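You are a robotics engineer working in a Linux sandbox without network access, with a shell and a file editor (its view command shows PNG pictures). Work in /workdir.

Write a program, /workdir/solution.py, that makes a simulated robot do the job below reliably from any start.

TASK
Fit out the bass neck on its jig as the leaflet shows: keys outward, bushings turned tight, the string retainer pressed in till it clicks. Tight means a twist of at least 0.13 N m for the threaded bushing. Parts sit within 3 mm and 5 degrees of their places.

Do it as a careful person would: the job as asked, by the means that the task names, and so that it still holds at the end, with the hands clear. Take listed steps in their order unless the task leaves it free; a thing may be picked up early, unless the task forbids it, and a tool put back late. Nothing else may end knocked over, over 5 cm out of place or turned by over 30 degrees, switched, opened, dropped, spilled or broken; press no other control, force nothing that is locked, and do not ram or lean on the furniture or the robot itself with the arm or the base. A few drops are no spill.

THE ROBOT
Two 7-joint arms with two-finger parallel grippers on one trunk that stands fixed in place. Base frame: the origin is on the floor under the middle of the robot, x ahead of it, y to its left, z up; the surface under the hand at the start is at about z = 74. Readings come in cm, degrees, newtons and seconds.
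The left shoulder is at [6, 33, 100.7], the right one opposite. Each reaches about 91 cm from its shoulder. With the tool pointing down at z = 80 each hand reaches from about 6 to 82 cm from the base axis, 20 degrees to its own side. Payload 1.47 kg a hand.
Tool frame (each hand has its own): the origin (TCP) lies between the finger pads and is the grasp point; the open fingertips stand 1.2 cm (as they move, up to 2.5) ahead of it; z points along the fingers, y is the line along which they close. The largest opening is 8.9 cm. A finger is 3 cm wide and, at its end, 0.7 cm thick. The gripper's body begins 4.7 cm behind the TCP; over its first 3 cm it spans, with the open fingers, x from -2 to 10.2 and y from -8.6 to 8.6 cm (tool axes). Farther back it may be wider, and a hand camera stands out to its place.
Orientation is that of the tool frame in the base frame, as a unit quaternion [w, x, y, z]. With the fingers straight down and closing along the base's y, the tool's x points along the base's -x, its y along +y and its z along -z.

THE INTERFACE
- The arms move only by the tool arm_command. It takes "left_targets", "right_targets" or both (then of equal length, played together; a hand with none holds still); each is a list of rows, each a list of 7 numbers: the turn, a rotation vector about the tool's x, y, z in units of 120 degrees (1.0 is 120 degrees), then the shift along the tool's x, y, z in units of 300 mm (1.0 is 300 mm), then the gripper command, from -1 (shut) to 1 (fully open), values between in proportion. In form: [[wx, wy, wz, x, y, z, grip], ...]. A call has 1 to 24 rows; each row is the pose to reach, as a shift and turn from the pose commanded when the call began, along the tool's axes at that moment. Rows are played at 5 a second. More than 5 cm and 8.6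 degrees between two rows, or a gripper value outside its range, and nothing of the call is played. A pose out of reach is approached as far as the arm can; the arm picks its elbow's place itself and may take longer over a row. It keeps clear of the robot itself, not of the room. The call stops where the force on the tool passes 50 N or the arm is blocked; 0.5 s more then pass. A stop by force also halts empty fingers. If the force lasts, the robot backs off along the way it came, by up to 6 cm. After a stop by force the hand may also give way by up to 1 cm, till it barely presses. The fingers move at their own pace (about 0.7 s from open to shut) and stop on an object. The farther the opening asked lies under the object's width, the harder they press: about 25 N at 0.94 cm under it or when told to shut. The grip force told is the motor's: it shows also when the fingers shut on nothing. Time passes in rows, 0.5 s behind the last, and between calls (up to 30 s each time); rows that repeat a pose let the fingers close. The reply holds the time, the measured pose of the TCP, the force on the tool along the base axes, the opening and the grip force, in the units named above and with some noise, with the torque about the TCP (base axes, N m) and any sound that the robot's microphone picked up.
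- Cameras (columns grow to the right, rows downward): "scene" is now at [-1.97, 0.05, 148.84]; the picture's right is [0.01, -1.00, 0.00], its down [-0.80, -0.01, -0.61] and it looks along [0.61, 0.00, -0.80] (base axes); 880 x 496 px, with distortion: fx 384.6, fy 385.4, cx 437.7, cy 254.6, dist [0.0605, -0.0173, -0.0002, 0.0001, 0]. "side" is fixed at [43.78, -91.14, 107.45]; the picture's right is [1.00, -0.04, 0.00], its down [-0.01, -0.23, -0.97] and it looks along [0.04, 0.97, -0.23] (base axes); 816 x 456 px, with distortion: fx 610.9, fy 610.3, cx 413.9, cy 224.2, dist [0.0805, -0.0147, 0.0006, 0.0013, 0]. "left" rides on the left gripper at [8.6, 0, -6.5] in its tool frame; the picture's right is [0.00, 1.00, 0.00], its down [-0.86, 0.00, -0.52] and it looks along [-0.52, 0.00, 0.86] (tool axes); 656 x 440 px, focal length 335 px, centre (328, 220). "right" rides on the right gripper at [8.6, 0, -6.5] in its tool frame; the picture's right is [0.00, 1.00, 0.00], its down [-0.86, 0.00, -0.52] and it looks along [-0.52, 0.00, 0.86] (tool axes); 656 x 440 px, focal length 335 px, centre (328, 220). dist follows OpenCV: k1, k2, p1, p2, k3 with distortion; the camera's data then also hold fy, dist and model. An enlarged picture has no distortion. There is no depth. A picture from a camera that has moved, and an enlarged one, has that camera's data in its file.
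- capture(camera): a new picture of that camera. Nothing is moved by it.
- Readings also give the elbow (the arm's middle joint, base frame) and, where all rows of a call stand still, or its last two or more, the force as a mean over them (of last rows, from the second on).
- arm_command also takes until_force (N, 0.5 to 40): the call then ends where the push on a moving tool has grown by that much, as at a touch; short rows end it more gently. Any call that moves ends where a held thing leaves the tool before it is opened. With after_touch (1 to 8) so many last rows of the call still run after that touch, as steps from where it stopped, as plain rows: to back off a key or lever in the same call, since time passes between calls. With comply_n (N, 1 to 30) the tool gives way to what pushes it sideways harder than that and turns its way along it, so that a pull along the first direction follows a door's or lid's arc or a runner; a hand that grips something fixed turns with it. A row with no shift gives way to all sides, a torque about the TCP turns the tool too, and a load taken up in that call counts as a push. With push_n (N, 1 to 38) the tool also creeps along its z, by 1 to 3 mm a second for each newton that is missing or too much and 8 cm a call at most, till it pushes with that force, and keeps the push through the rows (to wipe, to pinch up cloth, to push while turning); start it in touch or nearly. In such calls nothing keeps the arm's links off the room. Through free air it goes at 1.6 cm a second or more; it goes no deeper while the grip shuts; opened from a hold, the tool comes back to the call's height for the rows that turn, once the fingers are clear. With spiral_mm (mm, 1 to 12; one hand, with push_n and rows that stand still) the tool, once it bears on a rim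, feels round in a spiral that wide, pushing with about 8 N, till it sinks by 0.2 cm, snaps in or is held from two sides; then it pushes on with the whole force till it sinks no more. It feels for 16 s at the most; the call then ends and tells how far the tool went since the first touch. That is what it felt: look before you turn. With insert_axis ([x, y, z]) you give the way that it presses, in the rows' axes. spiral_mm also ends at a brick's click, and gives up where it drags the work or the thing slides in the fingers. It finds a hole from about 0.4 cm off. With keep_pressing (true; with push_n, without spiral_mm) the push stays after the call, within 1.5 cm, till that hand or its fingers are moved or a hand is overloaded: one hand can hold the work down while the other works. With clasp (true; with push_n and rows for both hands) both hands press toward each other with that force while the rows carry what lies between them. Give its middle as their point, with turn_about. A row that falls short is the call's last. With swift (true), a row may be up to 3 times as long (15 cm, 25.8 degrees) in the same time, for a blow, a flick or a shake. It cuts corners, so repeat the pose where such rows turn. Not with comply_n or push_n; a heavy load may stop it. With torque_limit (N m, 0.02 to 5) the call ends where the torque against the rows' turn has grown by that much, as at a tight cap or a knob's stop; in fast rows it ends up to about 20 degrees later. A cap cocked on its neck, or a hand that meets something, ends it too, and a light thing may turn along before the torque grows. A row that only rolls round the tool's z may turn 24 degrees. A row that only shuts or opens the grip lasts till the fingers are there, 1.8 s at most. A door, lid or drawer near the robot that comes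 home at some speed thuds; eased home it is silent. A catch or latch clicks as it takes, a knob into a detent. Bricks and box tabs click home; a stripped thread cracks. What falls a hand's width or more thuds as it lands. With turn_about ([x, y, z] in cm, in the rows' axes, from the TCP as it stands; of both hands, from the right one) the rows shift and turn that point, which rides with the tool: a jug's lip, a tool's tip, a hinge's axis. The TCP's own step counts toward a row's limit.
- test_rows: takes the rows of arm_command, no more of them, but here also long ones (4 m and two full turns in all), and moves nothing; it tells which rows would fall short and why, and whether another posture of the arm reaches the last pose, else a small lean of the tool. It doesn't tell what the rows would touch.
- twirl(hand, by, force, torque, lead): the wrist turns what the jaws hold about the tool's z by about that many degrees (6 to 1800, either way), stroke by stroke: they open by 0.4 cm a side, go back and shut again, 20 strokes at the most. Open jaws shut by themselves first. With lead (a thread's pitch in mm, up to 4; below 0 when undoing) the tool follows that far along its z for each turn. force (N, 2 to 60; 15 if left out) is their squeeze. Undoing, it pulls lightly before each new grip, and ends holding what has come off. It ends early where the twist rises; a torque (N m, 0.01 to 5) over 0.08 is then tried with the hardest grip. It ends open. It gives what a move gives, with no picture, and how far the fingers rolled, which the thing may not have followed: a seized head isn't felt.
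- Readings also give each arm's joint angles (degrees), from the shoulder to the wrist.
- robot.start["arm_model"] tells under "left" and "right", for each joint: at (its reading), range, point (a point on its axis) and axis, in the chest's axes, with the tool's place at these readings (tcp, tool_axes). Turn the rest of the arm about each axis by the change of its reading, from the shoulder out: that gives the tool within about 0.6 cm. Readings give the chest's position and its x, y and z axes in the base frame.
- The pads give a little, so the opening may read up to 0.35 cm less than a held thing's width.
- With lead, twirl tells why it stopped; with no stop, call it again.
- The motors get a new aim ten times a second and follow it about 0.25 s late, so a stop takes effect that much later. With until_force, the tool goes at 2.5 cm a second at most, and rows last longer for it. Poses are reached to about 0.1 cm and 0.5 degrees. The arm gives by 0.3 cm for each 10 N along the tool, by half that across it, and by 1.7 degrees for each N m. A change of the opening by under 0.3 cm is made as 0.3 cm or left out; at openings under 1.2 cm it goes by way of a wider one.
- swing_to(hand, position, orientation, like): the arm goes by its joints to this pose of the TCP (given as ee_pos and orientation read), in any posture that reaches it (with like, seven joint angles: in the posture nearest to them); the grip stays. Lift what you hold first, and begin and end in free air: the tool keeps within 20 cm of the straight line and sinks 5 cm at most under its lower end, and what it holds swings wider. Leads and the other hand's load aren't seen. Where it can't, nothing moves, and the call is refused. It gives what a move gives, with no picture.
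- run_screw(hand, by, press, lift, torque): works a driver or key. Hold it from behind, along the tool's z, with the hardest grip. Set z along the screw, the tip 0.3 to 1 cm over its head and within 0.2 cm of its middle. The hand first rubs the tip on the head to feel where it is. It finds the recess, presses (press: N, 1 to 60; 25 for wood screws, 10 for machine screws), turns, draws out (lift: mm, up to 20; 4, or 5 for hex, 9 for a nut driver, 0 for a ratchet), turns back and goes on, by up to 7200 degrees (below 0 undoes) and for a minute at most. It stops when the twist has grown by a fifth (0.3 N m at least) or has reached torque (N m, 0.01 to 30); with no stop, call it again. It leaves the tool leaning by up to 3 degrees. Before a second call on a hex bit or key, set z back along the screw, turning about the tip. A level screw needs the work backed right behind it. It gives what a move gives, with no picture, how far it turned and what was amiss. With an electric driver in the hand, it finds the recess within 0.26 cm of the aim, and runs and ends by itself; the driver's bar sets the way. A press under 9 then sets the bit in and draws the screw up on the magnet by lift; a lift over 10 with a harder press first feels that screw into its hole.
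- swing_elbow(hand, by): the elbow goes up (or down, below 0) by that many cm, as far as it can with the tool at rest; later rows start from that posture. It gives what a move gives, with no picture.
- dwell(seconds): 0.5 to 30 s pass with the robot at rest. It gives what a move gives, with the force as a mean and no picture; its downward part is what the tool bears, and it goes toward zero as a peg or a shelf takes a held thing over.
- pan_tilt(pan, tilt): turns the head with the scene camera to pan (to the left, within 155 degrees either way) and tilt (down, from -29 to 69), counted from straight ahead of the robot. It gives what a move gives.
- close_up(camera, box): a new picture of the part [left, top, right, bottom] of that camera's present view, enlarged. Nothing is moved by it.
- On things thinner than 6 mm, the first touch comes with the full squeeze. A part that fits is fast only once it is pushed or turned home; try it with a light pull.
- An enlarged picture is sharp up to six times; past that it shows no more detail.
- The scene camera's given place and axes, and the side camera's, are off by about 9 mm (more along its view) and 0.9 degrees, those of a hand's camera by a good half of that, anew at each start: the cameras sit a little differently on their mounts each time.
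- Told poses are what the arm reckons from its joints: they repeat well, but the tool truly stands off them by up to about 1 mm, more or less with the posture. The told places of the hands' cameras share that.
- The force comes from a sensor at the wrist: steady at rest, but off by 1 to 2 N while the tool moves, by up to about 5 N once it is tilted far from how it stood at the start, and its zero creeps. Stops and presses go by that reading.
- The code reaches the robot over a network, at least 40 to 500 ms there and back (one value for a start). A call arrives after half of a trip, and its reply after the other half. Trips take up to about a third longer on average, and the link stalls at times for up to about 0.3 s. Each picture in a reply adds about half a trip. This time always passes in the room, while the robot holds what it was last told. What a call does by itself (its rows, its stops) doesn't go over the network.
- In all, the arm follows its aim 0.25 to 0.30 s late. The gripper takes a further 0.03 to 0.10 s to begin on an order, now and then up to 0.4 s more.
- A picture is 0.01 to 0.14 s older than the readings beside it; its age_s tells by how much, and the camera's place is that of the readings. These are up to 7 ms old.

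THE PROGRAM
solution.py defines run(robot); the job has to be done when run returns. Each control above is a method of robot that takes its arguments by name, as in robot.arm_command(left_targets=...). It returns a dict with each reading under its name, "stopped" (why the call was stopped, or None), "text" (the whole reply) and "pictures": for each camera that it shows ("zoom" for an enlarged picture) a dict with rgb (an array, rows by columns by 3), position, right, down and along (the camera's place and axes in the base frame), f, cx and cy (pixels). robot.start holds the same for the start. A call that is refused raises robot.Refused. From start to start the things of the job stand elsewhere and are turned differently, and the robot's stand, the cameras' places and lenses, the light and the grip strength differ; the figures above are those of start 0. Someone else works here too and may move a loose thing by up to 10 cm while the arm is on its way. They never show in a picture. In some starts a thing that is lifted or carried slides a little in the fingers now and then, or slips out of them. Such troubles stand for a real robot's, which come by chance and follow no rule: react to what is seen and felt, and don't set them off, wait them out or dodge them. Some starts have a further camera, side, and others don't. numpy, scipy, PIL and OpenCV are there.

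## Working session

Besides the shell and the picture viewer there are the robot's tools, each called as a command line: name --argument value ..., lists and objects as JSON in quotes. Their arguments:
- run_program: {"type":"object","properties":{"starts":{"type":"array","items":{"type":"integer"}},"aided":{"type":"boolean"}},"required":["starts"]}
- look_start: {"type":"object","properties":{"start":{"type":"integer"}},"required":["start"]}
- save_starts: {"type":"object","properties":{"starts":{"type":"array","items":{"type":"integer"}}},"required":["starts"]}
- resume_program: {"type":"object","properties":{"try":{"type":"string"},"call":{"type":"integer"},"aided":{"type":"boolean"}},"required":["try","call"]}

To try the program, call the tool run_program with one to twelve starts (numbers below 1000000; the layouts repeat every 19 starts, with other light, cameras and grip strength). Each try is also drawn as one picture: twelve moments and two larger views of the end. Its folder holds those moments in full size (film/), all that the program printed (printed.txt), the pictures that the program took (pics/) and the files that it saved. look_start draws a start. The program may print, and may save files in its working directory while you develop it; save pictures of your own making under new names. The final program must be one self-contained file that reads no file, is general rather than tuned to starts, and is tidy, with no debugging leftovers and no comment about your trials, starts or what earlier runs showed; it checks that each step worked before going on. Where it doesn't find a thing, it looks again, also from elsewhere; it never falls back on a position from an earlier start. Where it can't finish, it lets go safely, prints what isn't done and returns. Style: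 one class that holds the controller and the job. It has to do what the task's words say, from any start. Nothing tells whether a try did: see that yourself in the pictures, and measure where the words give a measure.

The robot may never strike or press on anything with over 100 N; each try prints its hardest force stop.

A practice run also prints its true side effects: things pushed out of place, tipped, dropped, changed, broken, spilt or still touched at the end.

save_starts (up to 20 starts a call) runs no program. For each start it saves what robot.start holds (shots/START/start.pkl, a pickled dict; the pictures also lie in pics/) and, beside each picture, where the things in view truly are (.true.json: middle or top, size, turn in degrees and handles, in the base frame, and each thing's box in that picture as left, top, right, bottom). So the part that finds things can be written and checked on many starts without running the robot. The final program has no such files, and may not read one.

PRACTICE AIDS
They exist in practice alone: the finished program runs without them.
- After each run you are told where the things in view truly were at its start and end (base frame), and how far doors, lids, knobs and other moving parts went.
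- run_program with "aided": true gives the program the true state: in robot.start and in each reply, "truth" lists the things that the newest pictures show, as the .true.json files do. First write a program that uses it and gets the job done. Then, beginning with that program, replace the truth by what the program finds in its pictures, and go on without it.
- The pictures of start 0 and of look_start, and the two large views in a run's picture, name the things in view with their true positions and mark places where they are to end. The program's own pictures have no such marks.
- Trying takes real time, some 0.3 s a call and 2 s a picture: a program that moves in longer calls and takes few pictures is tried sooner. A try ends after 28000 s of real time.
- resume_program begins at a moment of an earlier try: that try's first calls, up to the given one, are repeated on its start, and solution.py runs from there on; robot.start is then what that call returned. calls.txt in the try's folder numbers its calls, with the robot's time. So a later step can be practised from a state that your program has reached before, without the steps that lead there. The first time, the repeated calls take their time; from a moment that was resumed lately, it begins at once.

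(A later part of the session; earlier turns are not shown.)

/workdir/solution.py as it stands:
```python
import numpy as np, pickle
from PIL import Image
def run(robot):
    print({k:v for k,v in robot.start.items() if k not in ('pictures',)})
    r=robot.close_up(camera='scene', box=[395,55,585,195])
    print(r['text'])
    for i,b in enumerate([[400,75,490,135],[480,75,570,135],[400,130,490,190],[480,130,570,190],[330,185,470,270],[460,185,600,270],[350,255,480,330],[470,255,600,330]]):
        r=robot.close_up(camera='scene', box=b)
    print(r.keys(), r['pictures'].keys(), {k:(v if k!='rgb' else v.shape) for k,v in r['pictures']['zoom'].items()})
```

View /workdir/pics/ov0.png

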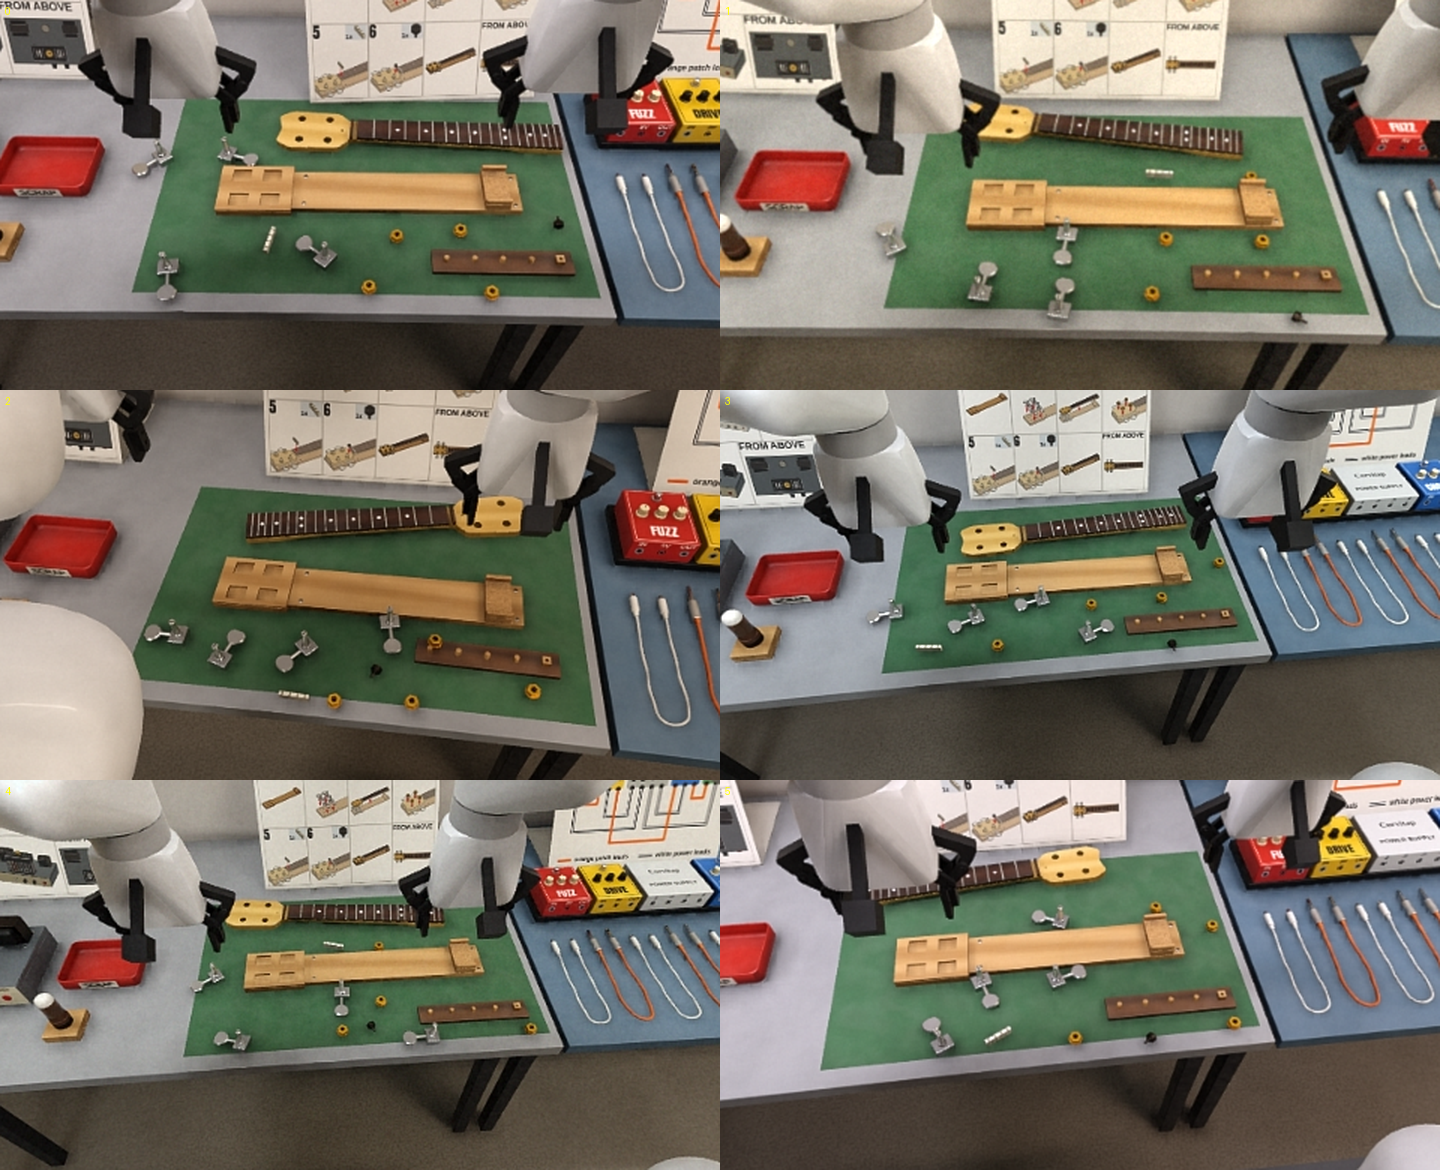

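View /workdir/pics/ov1.png

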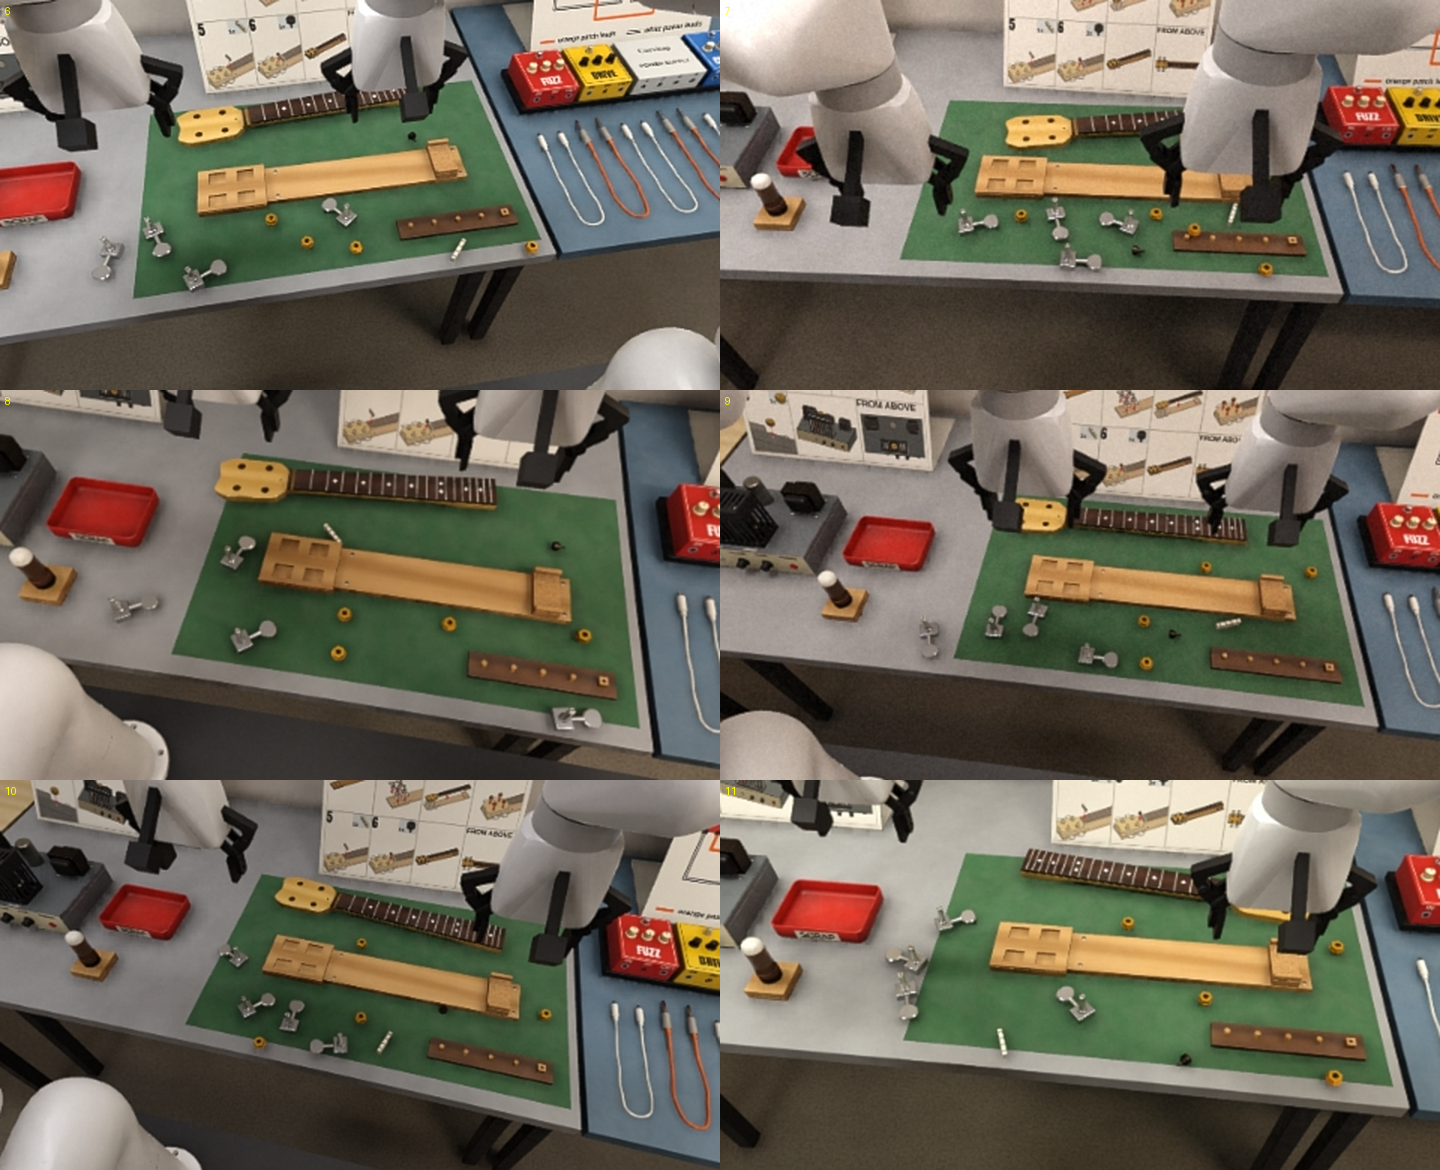

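View /workdir/pics/ov2.png

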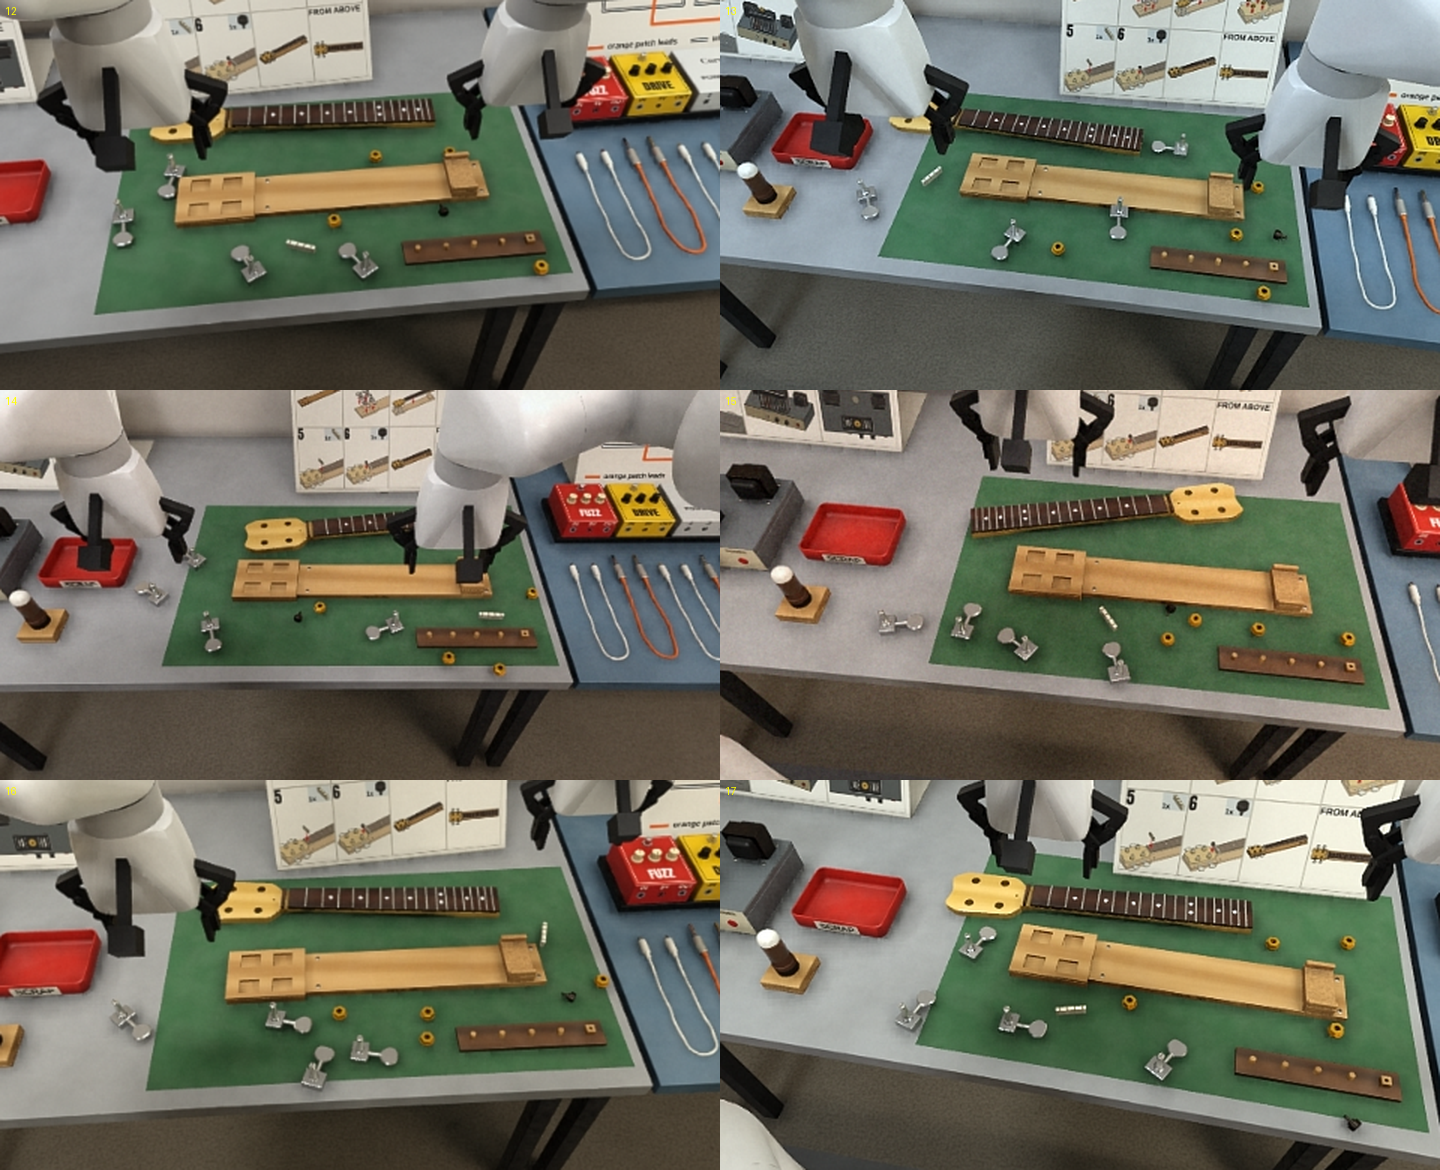

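```bash
cd /workdir
cat > base.py <<'EOF'
import numpy as np, pickle, os, time
from scipy.spatial.transform import Rotation as Rot, Slerp
def quatR(q): return Rot.from_quat([q[1],q[2],q[3],q[0]]).as_matrix()
DOWN=np.diag([-1.,1,-1])
def Rz(a): return Rot.from_euler('z',a,degrees=True).as_matrix()
def Ry(a): return Rot.from_euler('y',a,degrees=True).as_matrix()
def Rx(a): return Rot.from_euler('x',a,degrees=True).as_matrix()
def down(yaw=0,pitch=0): return Rz(yaw)@DOWN@Ry(pitch)
class B:
    def __init__(s,robot):
        s.r=robot; s.st=dict(robot.start); s.g={'left':1.,'right':1.}; s.n=0; s.log=[]
    def up(s,r):
        s.st.update(r); s.last=r; return r
    def pose(s,h): return np.array(s.st[h+'_ee_pos']),quatR(s.st[h+'_orientation'])
    def move(s,h,p,R=None,g=None,step=4.5,hold=0,**kw):
        p=np.array(p,float)
        if g is not None: s.g[h]=g
        while True:
            p0,R0=s.pose(h)
            if R is None: R=R0
            d=R0.T@(p-p0); w=Rot.from_matrix(R0.T@R).as_rotvec(degrees=True)
            n=max(1,int(np.ceil(max(np.linalg.norm(d)/step,np.linalg.norm(w)/8))))
            m=min(n,24-hold)
            rows=[[*(w*k/n/120),*(d*k/n/30),s.g[h]] for k in range(1,m+1)]
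            rows+=[rows[-1]]*hold
            t=time.time()
            r=s.up(s.r.arm_command(**{h+'_targets':[[float(x) for x in q] for q in rows]},**kw))
            print('move',h,np.round(p,2),'->',r[h+'_ee_pos'],r[h+'_orientation'],'w',r[h+'_width'],'F',r[h+'_contact_force'],r[h+'_joint angles'],r['stopped'],list(r.get('pictures',{})),'%.1fs'%(time.time()-t))
            if m==n or r['stopped']: return r
    def snap(s,name,cam,box=None):
        r=s.r.capture(camera=cam) if box is None else s.r.close_up(camera=cam,box=[int(b) for b in box])
        pic=list(r['pictures'].values())[0]
        pickle.dump(dict(pic=pic,st={k:v for k,v in s.st.items() if k!='pictures'},cam=cam,box=box),open(name+'.pkl','wb'))
        return pic
    def zoom(s,name,h,P,k=4):
        p,R=s.pose(h); c=p+R@[8.6,0,-6.5]
        A=R@np.array([[0,1,0],[-.856,0,-.518],[-.518,0,.856]]).T
        q=A.T@(np.array(P)-c); u=328+335*q[0]/q[2]; v=220+335*q[1]/q[2]
        w,hh=328/k,220/k
        u=np.clip(u,w,656-w); v=np.clip(v,hh,440-hh)
        return s.snap(name,h,[u-w,v-hh,u+w,v+hh])
EOF
cat > e.py <<'EOF'
def run(robot):
    print(os.getcwd(), os.path.exists('/workdir/base.py'))
    b=B(robot)
    r=b.move('left',[58,14,86],down(0)); print(r['text']); print(r.keys())
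    b.snap('a0','left')
    b.zoom('a1','left',[57,14,75.5],2)
    b.zoom('a2','left',[63.5,19.8,76],3)
    b.zoom('a3','left',[69.5,8,75.5],2.5)
    b.move('left',[48,8,84],down(0))
    b.snap('b0','left')
    b.zoom('b1','left',[44.7,5.8,76],2.2)
    b.zoom('b2','left',[46.7,12.8,74.6],3)
    b.move('left',[45,25,100],down(0))
    b.move('right',[48,-30,83],down(0))
    b.snap('c0','right')
    b.zoom('c1','right',[50.7,-32.2,74.8],5)
    b.zoom('c2','right',[43.3,-31,75.5],4)
    b.zoom('c3','right',[57,-25,76],2)
    b.move('right',[48,-16.7,83],down(0))
    b.zoom('d1','right',[48.6,-16.7,74.8],5)
    b.snap('d2','side',[400,300,500,356])
    b.snap('d3','side',[350,245,450,301])
    b.snap('d4','side',[430,340,560,413])
    b.snap('d5','side',[480,240,620,318])
    b.snap('d6','side',[330,150,450,250])
    b.move('right',[48,-16.7,83],down(0),g=-1,hold=4)
    b.snap('d7','right')
    b.snap('d8','side')
    b.snap('d9','scene')
EOF
cat base.py e.py > solution.py
```

```text
(no output)
```

run_program --starts '[0]' --aided true

```text
start 0: the program ran to its end; ended at 15 s after 26 calls; force stops 0; side effects: none; picture: runs/003_start0/film.png
truly, at the start (base frame, cm): machine head middle [61.9, 34.4, 76.4], turned -137.0 degrees; machine head middle [63.5, 19.8, 76.4], turned -17.0 degrees; machine head middle [44.7, 5.8, 76.4], turned 143.0 degrees; machine head middle [39.4, 27.0, 76.4], turned -82.0 degrees; bass neck middle [69.1, -11.1, 75.0], turned -92.0 degrees; bone nut middle [46.7, 12.8, 74.6], turned -101.0 degrees; threaded bushing middle [37.8, -20.2, 74.8], turned 78.0 degrees; threaded bushing middle [48.6, -16.7, 74.8], turned -25.0 degrees; threaded bushing middle [47.4, -6.8, 74.8], turned 141.0 degrees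; threaded bushing middle [38.5, -2.5, 74.8], turned -157.0 degrees; string retainer middle [50.7, -32.2, 74.8], turned -6.0 degrees; bushing board middle [43.3, -22.5, 74.9], turned -90.0 degrees; power lead middle [47.5, -46.2, 74.2]; power plug middle [58.7, -44.1, 74.5], turned 90.0 degrees; burnt valve middle [45.8, 54.0, 79.2], turned -90.0 degrees
truly, at the end (base frame, cm): machine head middle [61.9, 34.4, 76.4], turned -137.0 degrees; machine head middle [63.5, 19.8, 76.4], turned -17.0 degrees; machine head middle [44.7, 5.8, 76.4], turned 143.0 degrees; machine head middle [39.4, 27.0, 76.4], turned -82.0 degrees; bass neck middle [69.1, -11.1, 75.0], turned -92.0 degrees; bone nut middle [46.7, 12.8, 74.6], turned -101.0 degrees; threaded bushing middle [37.8, -20.2, 74.8], turned 78.0 degrees; threaded bushing middle [48.6, -16.7, 74.8], turned -25.0 degrees; threaded bushing middle [47.4, -6.8, 74.8], turned 141.0 degrees; threaded bushing middle [38.5, -2.5, 74.8], turned -157.0 degrees; string retainer middle [50.7, -32.2, 74.8], turned -6.0 degrees; bushing board middle [43.3, -22.5, 74.9], turned -90.0 degrees; power plug middle [58.7, -44.1, 74.5], turned 90.0 degrees; power lead middle [47.5, -46.2, 74.2]; power plug middle [58.7, -48.3, 74.5], turned 90.0 degrees; burnt valve middle [45.8, 54.0, 79.2], turned -90.0 degrees
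/workdir/runs/003_start0 True
move left [58. 14. 86.] -> [58.02, 14.02, 85.89] [-0.001, -0.001, 1.0, 0.001] w 8.87 F [-0.2, 0.2, -0.1] [33.9, 23.4, -15.5, 105.5, 7.7, 52.2, -165.1] None [] 0.7s
time: 2.0
left_ee_pos: [58.02, 14.02, 85.89]
left_orientation: [-0.001, -0.001, 1.0, 0.001]
left_contact_force: [-0.2, 0.2, -0.1]
left_wrist_torque: [-0.02, -0.04, 0.01]
left_width: 8.87
left_gripper_force: 0.1
left_joint angles: [33.9, 23.4, -15.5, 105.5, 7.7, 52.2, -165.1]
left_elbow: [20.28, 25.1, 125.6]
right_ee_pos: [41.19, -21.03, 107.41]
right_orientation: [0.001, -0.002, 1.0, 0.0]
right_contact_force: [0.1, -0.2, -0.1]
right_wrist_torque: [0.02, 0.02, 0.0]
right_width: 8.87
right_gripper_force: 0.0
right_joint angles: [79.3, -33.2, -45.1, 119.0, -22.9, 86.1, -139.3]
right_elbow: [7.2, -46.41, 127.19]
left joints allow a turn about the tool's z of: [10.0, -360.0]
chest position: [0.01, 0.02, 100.68]
chest axes: [[1.0, -0.0001, 0.0], [0.0001, 1.0, 0.0], [0.0, 0.0, 1.0]]
head pan, tilt: [0.4, 52.7]
dict_keys(['stopped', 'text', 'time', 'left_ee_pos', 'left_orientation', 'left_contact_force', 'left_wrist_torque', 'left_width', 'left_gripper_force', 'left_joint angles', 'left_elbow', 'right_ee_pos', 'right_orientation', 'right_contact_force', 'right_wrist_torque', 'right_width', 'right_gripper_force', 'right_joint angles', 'right_elbow', "left joints allow a turn about the tool's z of", 'chest position', 'chest axes', 'head pan, tilt', 'truth', 'pictures'])
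move left [48.  8. 84.] -> [47.94, 7.96, 84.07] [0.001, 0.003, 1.0, 0.0] w 8.87 F [0.0, -0.1, 0.0] [42.2, 13.6, -11.7, 122.7, 3.8, 43.9, -152.2] None [] 0.4s
move left [ 45.  25. 100.] -> [44.93, 25.1, 100.0] [0.001, -0.002, 1.0, -0.003] w 8.87 F [0.0, 0.1, 0.1] [36.1, -16.5, -22.4, 127.2, -6.3, 68.1, -162.9] None [] 0.5s
move right [ 48. -30.  83.] -> [48.0, -30.08, 83.04] [0.0, 0.0, 1.0, 0.0] w 8.87 F [0.2, -0.1, 0.0] [104.2, -22.1, -99.9, 136.1, -31.8, 44.6, -152.5] None [] 0.8s
move right [ 48.  -16.7  83. ] -> [48.07, -16.72, 82.93] [0.0, 0.002, 1.0, -0.001] w 8.87 F [0.1, -0.2, 0.1] [132.7, -24.9, -109.8, 129.7, -33.2, 46.5, -134.5] None [] 0.4s
move right [ 48.  -16.7  83. ] -> [47.94, -16.65, 83.03] [0.001, 0.0, 1.0, 0.0] w 0.0 F [0.2, 0.2, -0.2] [132.2, -24.7, -109.2, 130.0, -33.1, 46.4, -134.7] None [] 0.4s
```

```bash
cd /workdir; cat > mont.py <<'EOF'
import sys,pickle
from PIL import Image,ImageDraw
def load(f):
    if f.endswith('.pkl'): return Image.fromarray(pickle.load(open(f,'rb'))['pic']['rgb'])
    return Image.open(f).convert('RGB')
out=sys.argv[1]; cols=int(sys.argv[2]); w=int(sys.argv[3]); fs=sys.argv[4:]
ims=[load(f) for f in fs]
ims=[i.resize((w,int(i.height*w/i.width)),Image.LANCZOS) if i.width!=w else i for i in ims]
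h=max(i.height for i in ims)
W=Image.new('RGB',(cols*w,h*((len(ims)+cols-1)//cols)))
for k,(i,f) in enumerate(zip(ims,fs)):
    ImageDraw.Draw(i).text((4,4),f.split('/')[-1],fill=(255,255,0)); W.paste(i,((k%cols)*w,(k//cols)*h))
W.save(out)
EOF
cd runs/003_start0; ls; python3 ../../mont.py ../../pics/m1.png 2 656 a0.pkl a1.pkl a2.pkl a3.pkl b1.pkl b2.pkl;  python3 ../../mont.py ../../pics/m2.png 2 656 c1.pkl c2.pkl c3.pkl d1.pkl d7.pkl d8.pkl; python3 ../../mont.py ../../pics/m3.png 2 816 d2.pkl d3.pkl d4.pkl d5.pkl
```

```text
a0.pkl
a1.pkl
a2.pkl
a3.pkl
b0.pkl
b1.pkl
b2.pkl
c0.pkl
c1.pkl
c2.pkl
c3.pkl
calls.txt
d1.pkl
d2.pkl
d3.pkl
d4.pkl
d5.pkl
d6.pkl
d7.pkl
d8.pkl
d9.pkl
film
film.png
pics
printed.txt
solution.py
```

View /workdir/pics/m1.png

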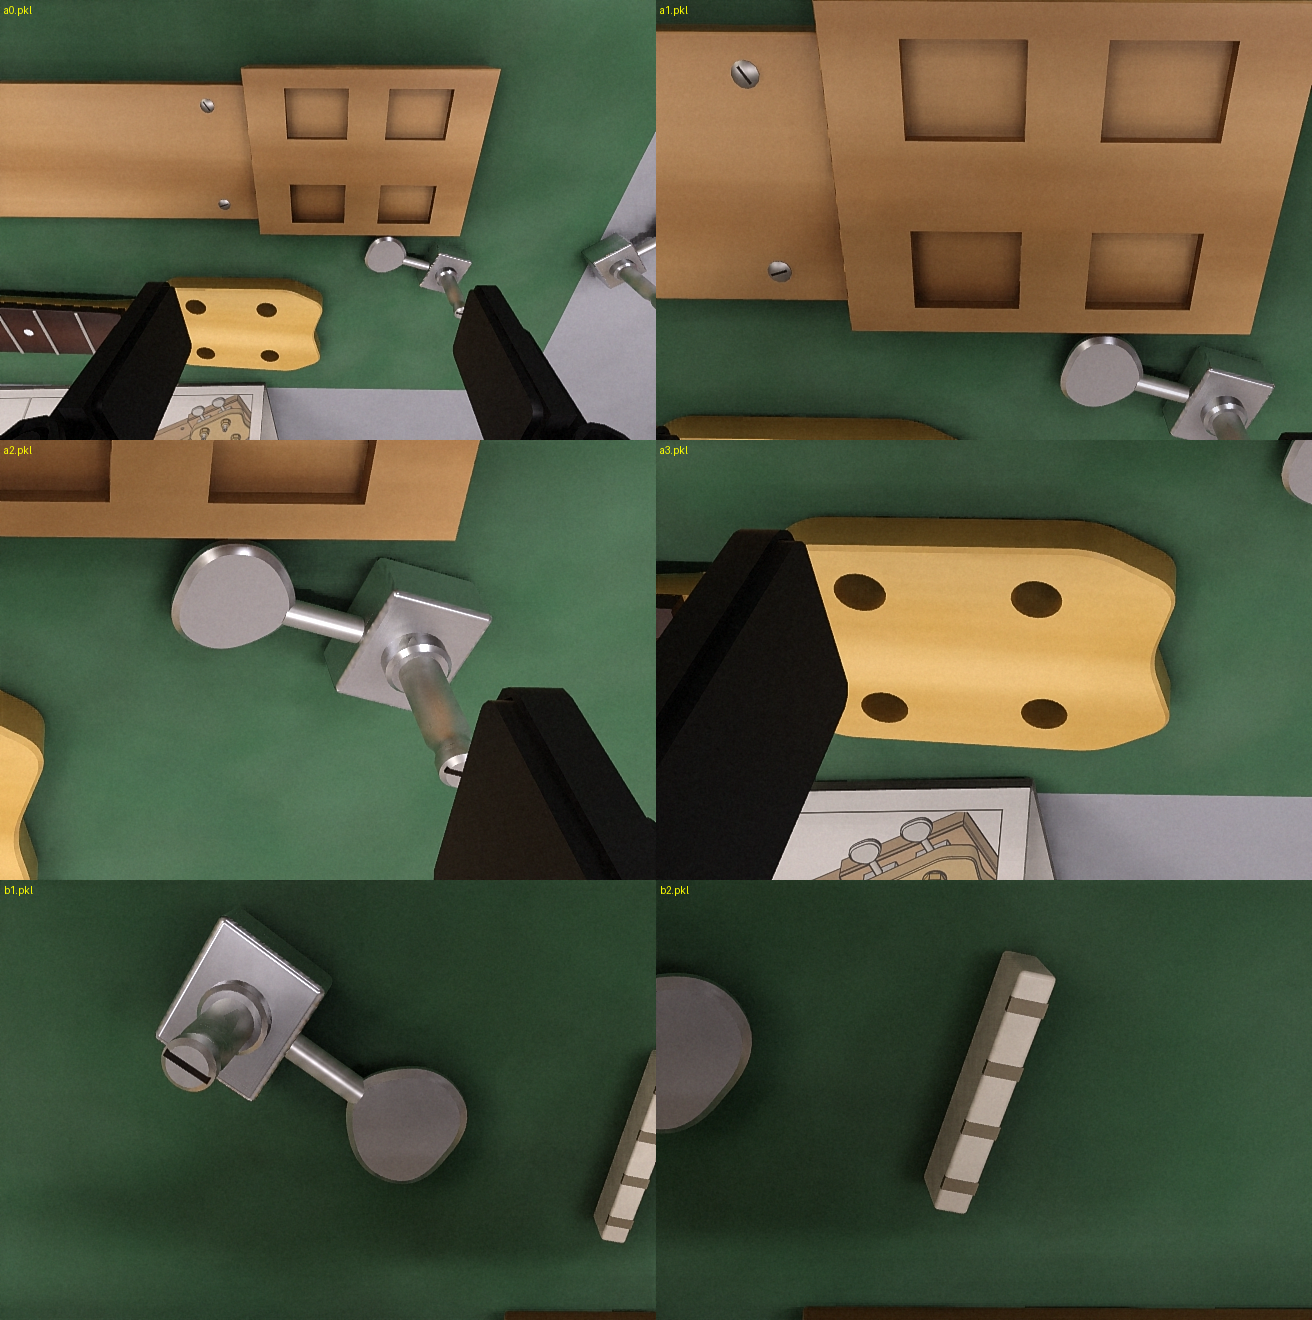

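View /workdir/pics/m2.png

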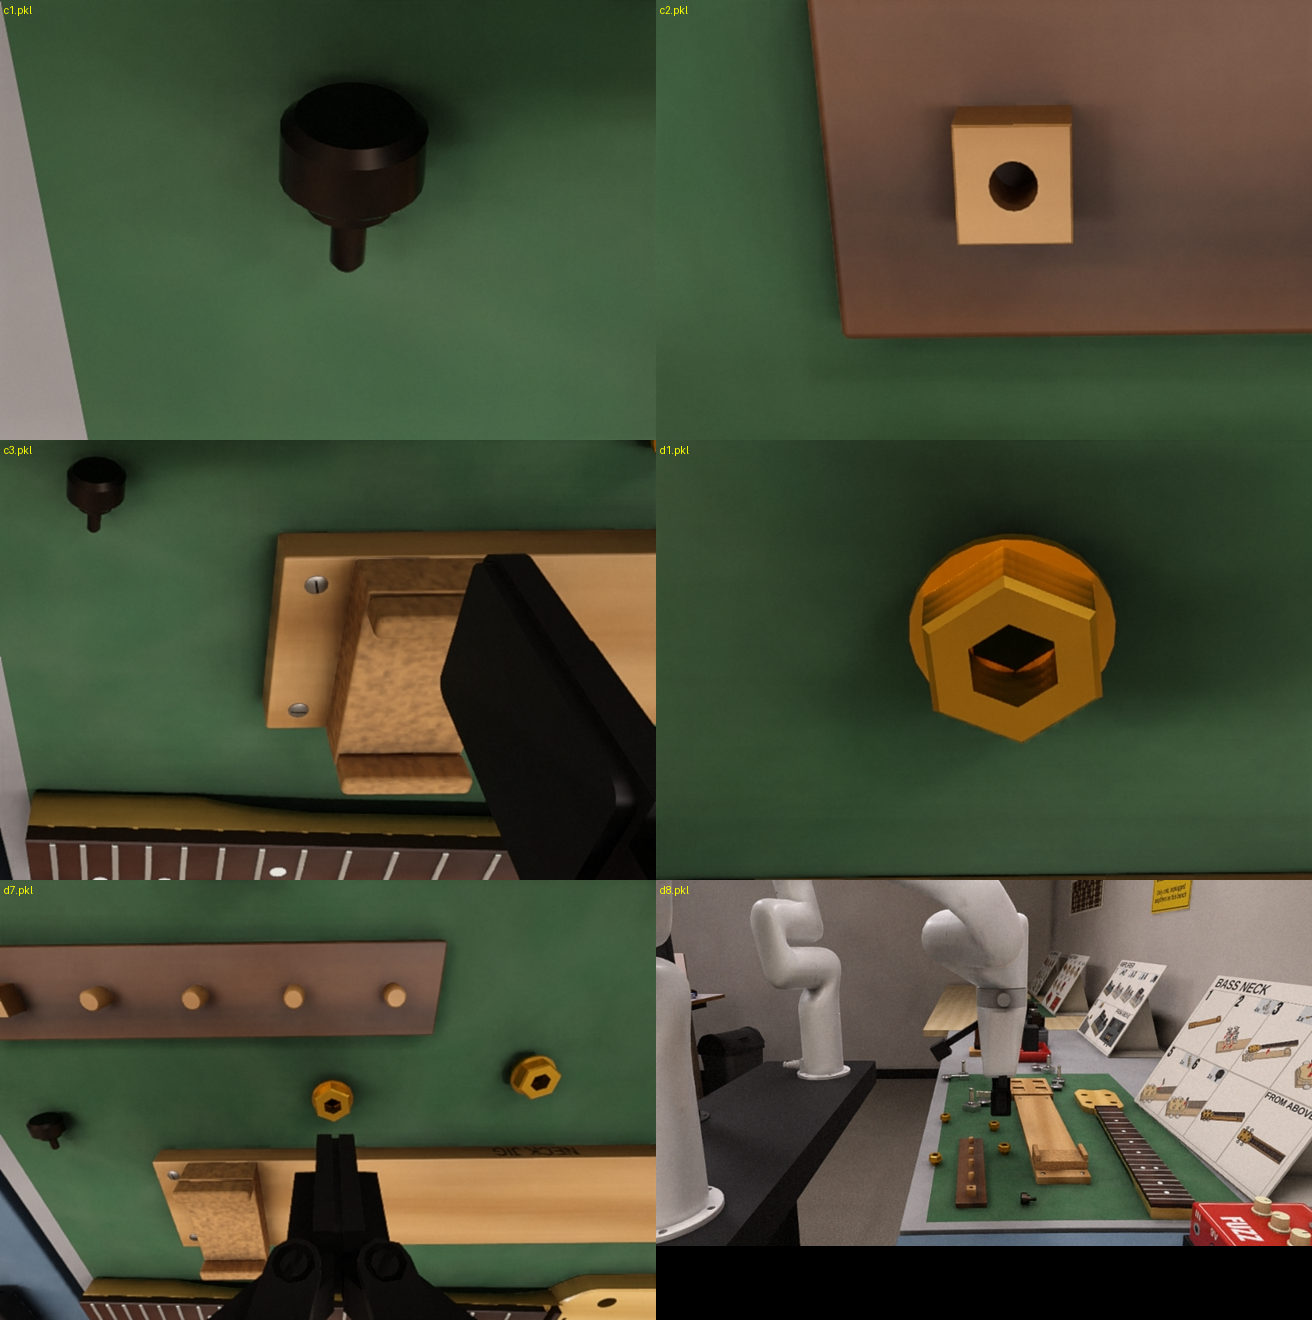

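View /workdir/pics/m3.png

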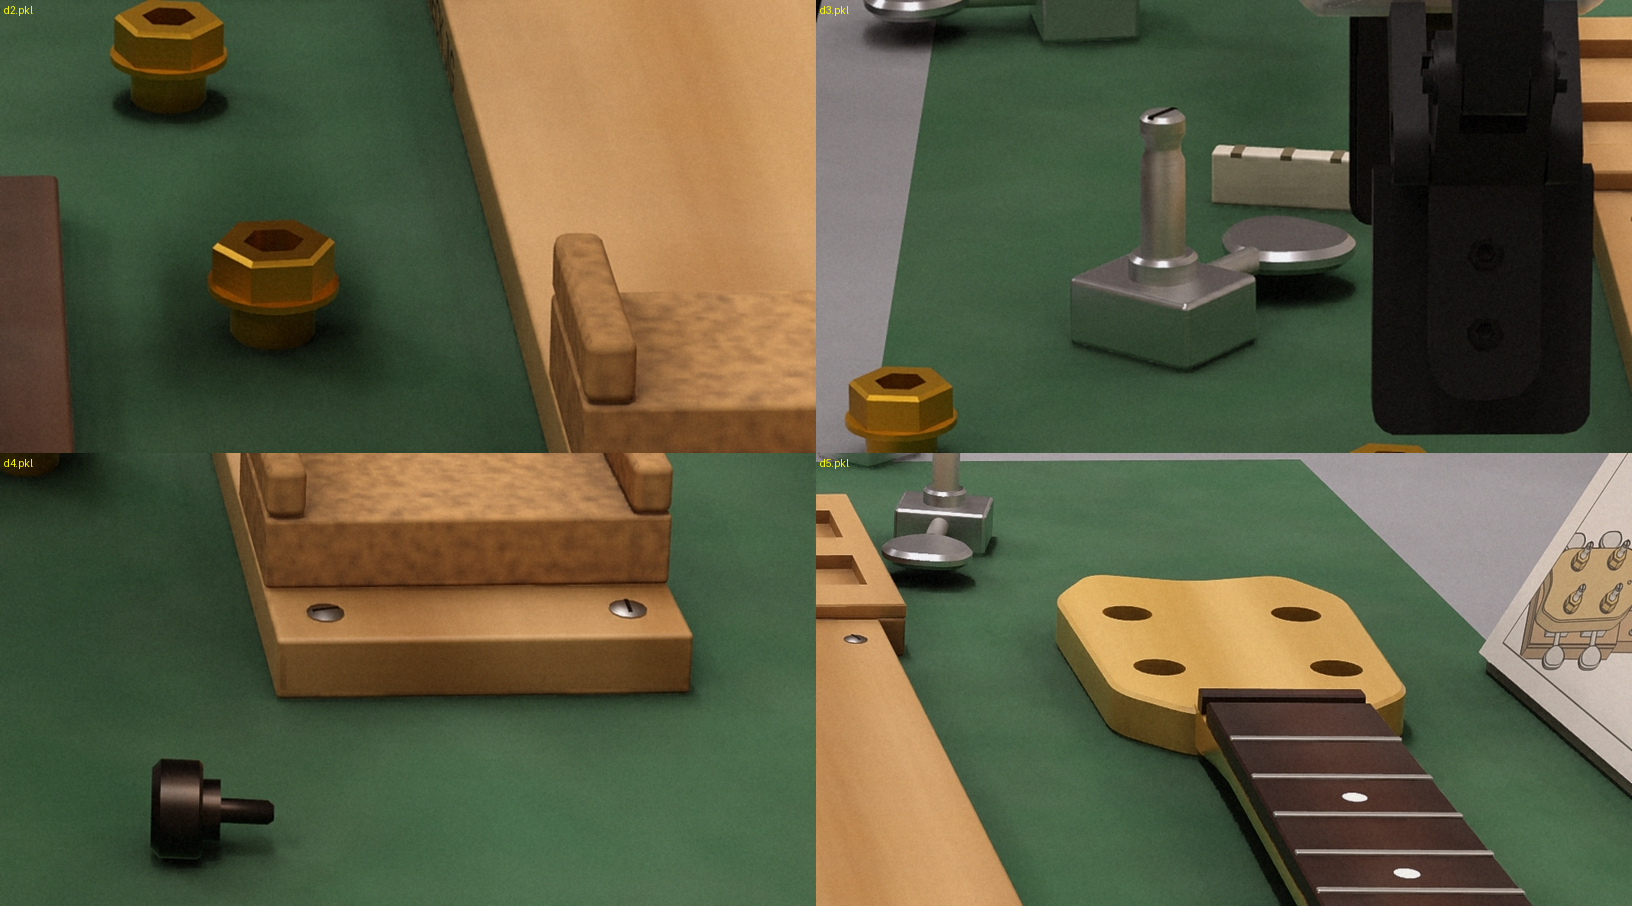

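```bash
cd /workdir; cat > e.py <<'EOF'
def run(robot):
    b=B(robot)
    P=[57,14,75.5]
    b.move('right',[45,-35,100],down(0))
    i=0
    for yaw in (0,60,120,180,240,300):
        b.move('left',[57,14,87],down(yaw),hold=2)
        b.zoom(f'L{i:02d}','left',P,1.6); i+=1
    for yaw,p in ((240,[52,10,84]),(180,[50,14,84]),(180,[52,20,95]),(90,[57,20,84]),(30,[62,20,90]),(0,[64,14,84])):
        b.move('left',p,down(yaw),hold=2)
        b.zoom(f'L{i:02d}','left',P,1.6); i+=1
    # neck head
    i=0
    for yaw,p in ((0,[70,8,86]),(90,[69,12,86]),(90,[69,4,86]),(170,[64,8,88]),(270,[69,2,86]),(270,[69,-4,86])):
        b.move('left',p,down(yaw),hold=2)
        b.zoom(f'N{i:02d}','left',[69.7,6,75.5],1.5); i+=1
    i=0
    for yaw,p in ((270,[44.7,5.8,84]),(180,[44.7,5.8,84]),(180,[38,5.8,84]),(90,[44.7,5.8,84]),(20,[44.7,5.8,84]),(20,[52,8,84])):
        b.move('left',p,down(yaw),hold=2)
        b.zoom(f'M{i:02d}','left',[44.7,5.8,76],2)
        b.zoom(f'K{i:02d}','left',[46.7,12.8,74.8],3); i+=1
    b.move('left',[50,30,100],down(20))
    i=0
    for yaw,p in ((0,[57,14-10,88]),(0,[57,-8,90]),(0,[58,-25,87]),(90,[57,-25,87]),(180,[55,-25,87]),(270,[57,-25,87])):
        b.move('right',p,down(yaw),hold=2)
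        b.snap(f'H{i:02d}','right'); 
        if i>1: b.zoom(f'G{i:02d}','right',[57,-25,76.5],1.7)
        i+=1
    i=0
    for yaw,p in ((270,[69,-30,87]),(270,[69,-20,87]),(270,[69,-10,87]),(90,[69,-10,87]),(90,[69,-25,87]),(10,[70,-25,89]),(10,[70,-8,89])):
        b.move('right',p,down(yaw),hold=2)
        b.snap(f'F{i:02d}','right'); i+=1
    i=0
    for yaw,p in ((0,[48.6,-16.7,82]),(90,[48.6,-16.7,82]),(180,[48.6,-16.7,82]),(270,[48.6,-16.7,82])):
        b.move('right',p,down(yaw),hold=2)
        b.zoom(f'B{i:02d}','right',[48.6,-16.7,75],5); i+=1
    for k,g in enumerate((1,.6,.2,-.2,-.5,-.75,-1)):
        b.move('right',[47,-12,82],down(270),g=g,hold=4)
        b.snap(f'W{k}','right')
        b.move('right',[47,-12,79],down(270))
        b.move('right',[47,-12,74],down(270),step=.4,until_force=3)
        print(b.last['text'][:600] if k==0 else '')
        b.move('right',[47,-12,82],down(270))
EOF
cat base.py e.py > solution.py
```

```text
(no output)
```

run_program --starts '[0]'

```text
start 0: the program ran to its end; ended at 163 s after 130 calls; force stops 0; side effects: none; picture: runs/004_start0/film.png
truly, at the start (base frame, cm): machine head middle [61.9, 34.4, 76.4], turned -137.0 degrees; machine head middle [63.5, 19.8, 76.4], turned -17.0 degrees; machine head middle [44.7, 5.8, 76.4], turned 143.0 degrees; machine head middle [39.4, 27.0, 76.4], turned -82.0 degrees; bass neck middle [69.1, -11.1, 75.0], turned -92.0 degrees; bone nut middle [46.7, 12.8, 74.6], turned -101.0 degrees; threaded bushing middle [37.8, -20.2, 74.8], turned 78.0 degrees; threaded bushing middle [48.6, -16.7, 74.8], turned -25.0 degrees; threaded bushing middle [47.4, -6.8, 74.8], turned 141.0 degrees; threaded bushing middle [38.5, -2.5, 74.8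], turned -157.0 degrees; string retainer middle [50.7, -32.2, 74.8], turned -6.0 degrees; bushing board middle [43.3, -22.5, 74.9], turned -90.0 degrees; power lead middle [47.5, -46.2, 74.2]; power plug middle [58.7, -44.1, 74.5], turned 90.0 degrees; burnt valve middle [45.8, 54.0, 79.2], turned -90.0 degrees
truly, at the end (base frame, cm): machine head middle [61.9, 34.4, 76.4], turned -137.0 degrees; machine head middle [63.5, 19.8, 76.4], turned -17.0 degrees; machine head middle [44.7, 5.8, 76.4], turned 143.0 degrees; machine head middle [39.4, 27.0, 76.4], turned -82.0 degrees; bass neck middle [69.1, -11.1, 75.0], turned -92.0 degrees; bone nut middle [46.7, 12.8, 74.6], turned -101.0 degrees; threaded bushing middle [37.8, -20.2, 74.8], turned 78.0 degrees; threaded bushing middle [48.6, -16.7, 74.8], turned -25.0 degrees; threaded bushing middle [47.4, -6.8, 74.8], turned 141.0 degrees; threaded bushing middle [38.5, -2.5, 74.8], turned -157.0 degrees; string retainer middle [50.7, -32.2, 74.8], turned -6.0 degrees; bushing board middle [43.2, -22.5, 74.9], turned -89.0 degrees; burnt valve middle [45.8, 54.0, 79.2], turned -90.0 degrees; scrap tray middle [60.3, 50.5, 75.5], turned -90.0 degrees; valve holder middle [45.8, 54.0, 74.9], turned -90.0 degrees; power plug middle [58.7, -44.1, 74.5], turned 90.0 degrees
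 82.0] [-0.001, 0.708, 0.706, -0.002] w 2.2 F [-0.5, 0.0, -0.4] [134.4, -45.4, -101.0, 125.2, -54.6, 59.1, -25.0] None [] 0.4s
move right [ 47. -12.  79.] -> [47.0, -11.97, 78.97] [-0.001, 0.708, 0.706, -0.003] w 2.2 F [-0.5, -0.1, -0.4] [137.5, -47.3, -106.1, 125.6, -58.2, 56.2, -23.2] None [] 0.3s
move right [ 47. -12.  74.] -> [46.96, -12.0, 77.28] [0.001, 0.708, 0.707, 0.001] w 2.2 F [-0.8, -0.1, -0.4] [138.9, -48.4, -108.8, 126.0, -60.8, 54.1, -21.8] stopped in row 7 (right hand): the force on the tool changed by as much as was asked; the commanded pose now lies on the row's line, as far along as the tool got [] 0.5s

move right [ 47. -12.  82.] -> [46.94, -12.01, 82.01] [0.001, 0.708, 0.706, 0.002] w 2.2 F [-0.4, -0.4, -0.5] [134.0, -45.2, -100.8, 125.8, -54.8, 58.5, -24.8] None [] 0.7s
move right [ 47. -12.  82.] -> [47.05, -11.94, 81.98] [-0.003, 0.705, 0.71, -0.002] w 1.07 F [-0.3, 0.0, -0.4] [134.4, -45.7, -101.1, 125.1, -54.4, 59.2, -25.7] None [] 0.5s
move right [ 47. -12.  79.] -> [46.97, -12.07, 78.94] [-0.001, 0.708, 0.706, 0.001] w 1.07 F [-0.4, 0.0, -0.6] [137.1, -47.1, -106.0, 126.0, -58.5, 55.6, -23.1] None [] 0.3s
move right [ 47. -12.  74.] -> [47.04, -12.05, 76.5] [-0.001, 0.708, 0.706, 0.001] w 1.07 F [-0.5, -0.5, -0.2] [139.8, -49.0, -110.1, 125.7, -61.8, 53.5, -21.5] stopped in row 8 (right hand): the force on the tool changed by as much as was asked; the commanded pose now lies on the row's line, as far along as the tool got [] 0.6s

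move right [ 47. -12.  82.] -> [46.95, -11.93, 82.02] [0.004, 0.707, 0.707, 0.0] w 1.07 F [-0.5, 0.0, -0.5] [134.4, -44.9, -101.0, 125.6, -54.8, 58.7, -24.6] None [] 0.3s
move right [ 47. -12.  82.] -> [47.06, -12.05, 82.0] [-0.002, 0.707, 0.707, -0.001] w 0.0 F [-0.7, -0.3, -0.4] [134.1, -45.4, -101.0, 125.3, -54.5, 58.9, -25.3] None [] 0.5s
move right [ 47. -12.  79.] -> [47.06, -11.97, 78.94] [0.0, 0.707, 0.707, 0.001] w 0.0 F [-0.6, -0.2, -0.6] [137.4, -47.1, -106.2, 125.8, -58.5, 55.6, -23.1] None [] 0.6s
move right [ 47. -12.  74.] -> [47.03, -12.08, 76.41] [0.0, 0.707, 0.707, 0.001] w 0.0 F [-0.6, -0.2, 0.9] [139.8, -49.0, -110.3, 125.8, -61.9, 53.4, -21.4] stopped in row 9 (right hand): the force on the tool changed by as much as was asked; the commanded pose now lies on the row's line, as far along as the tool got [] 0.9s

move right [ 47. -12.  82.] -> [47.04, -11.95, 82.0] [0.002, 0.707, 0.707, -0.002] w 0.0 F [-0.8, -0.3, 0.0] [134.6, -45.1, -101.2, 125.2, -54.5, 59.0, -25.0] None [] 0.5s
```

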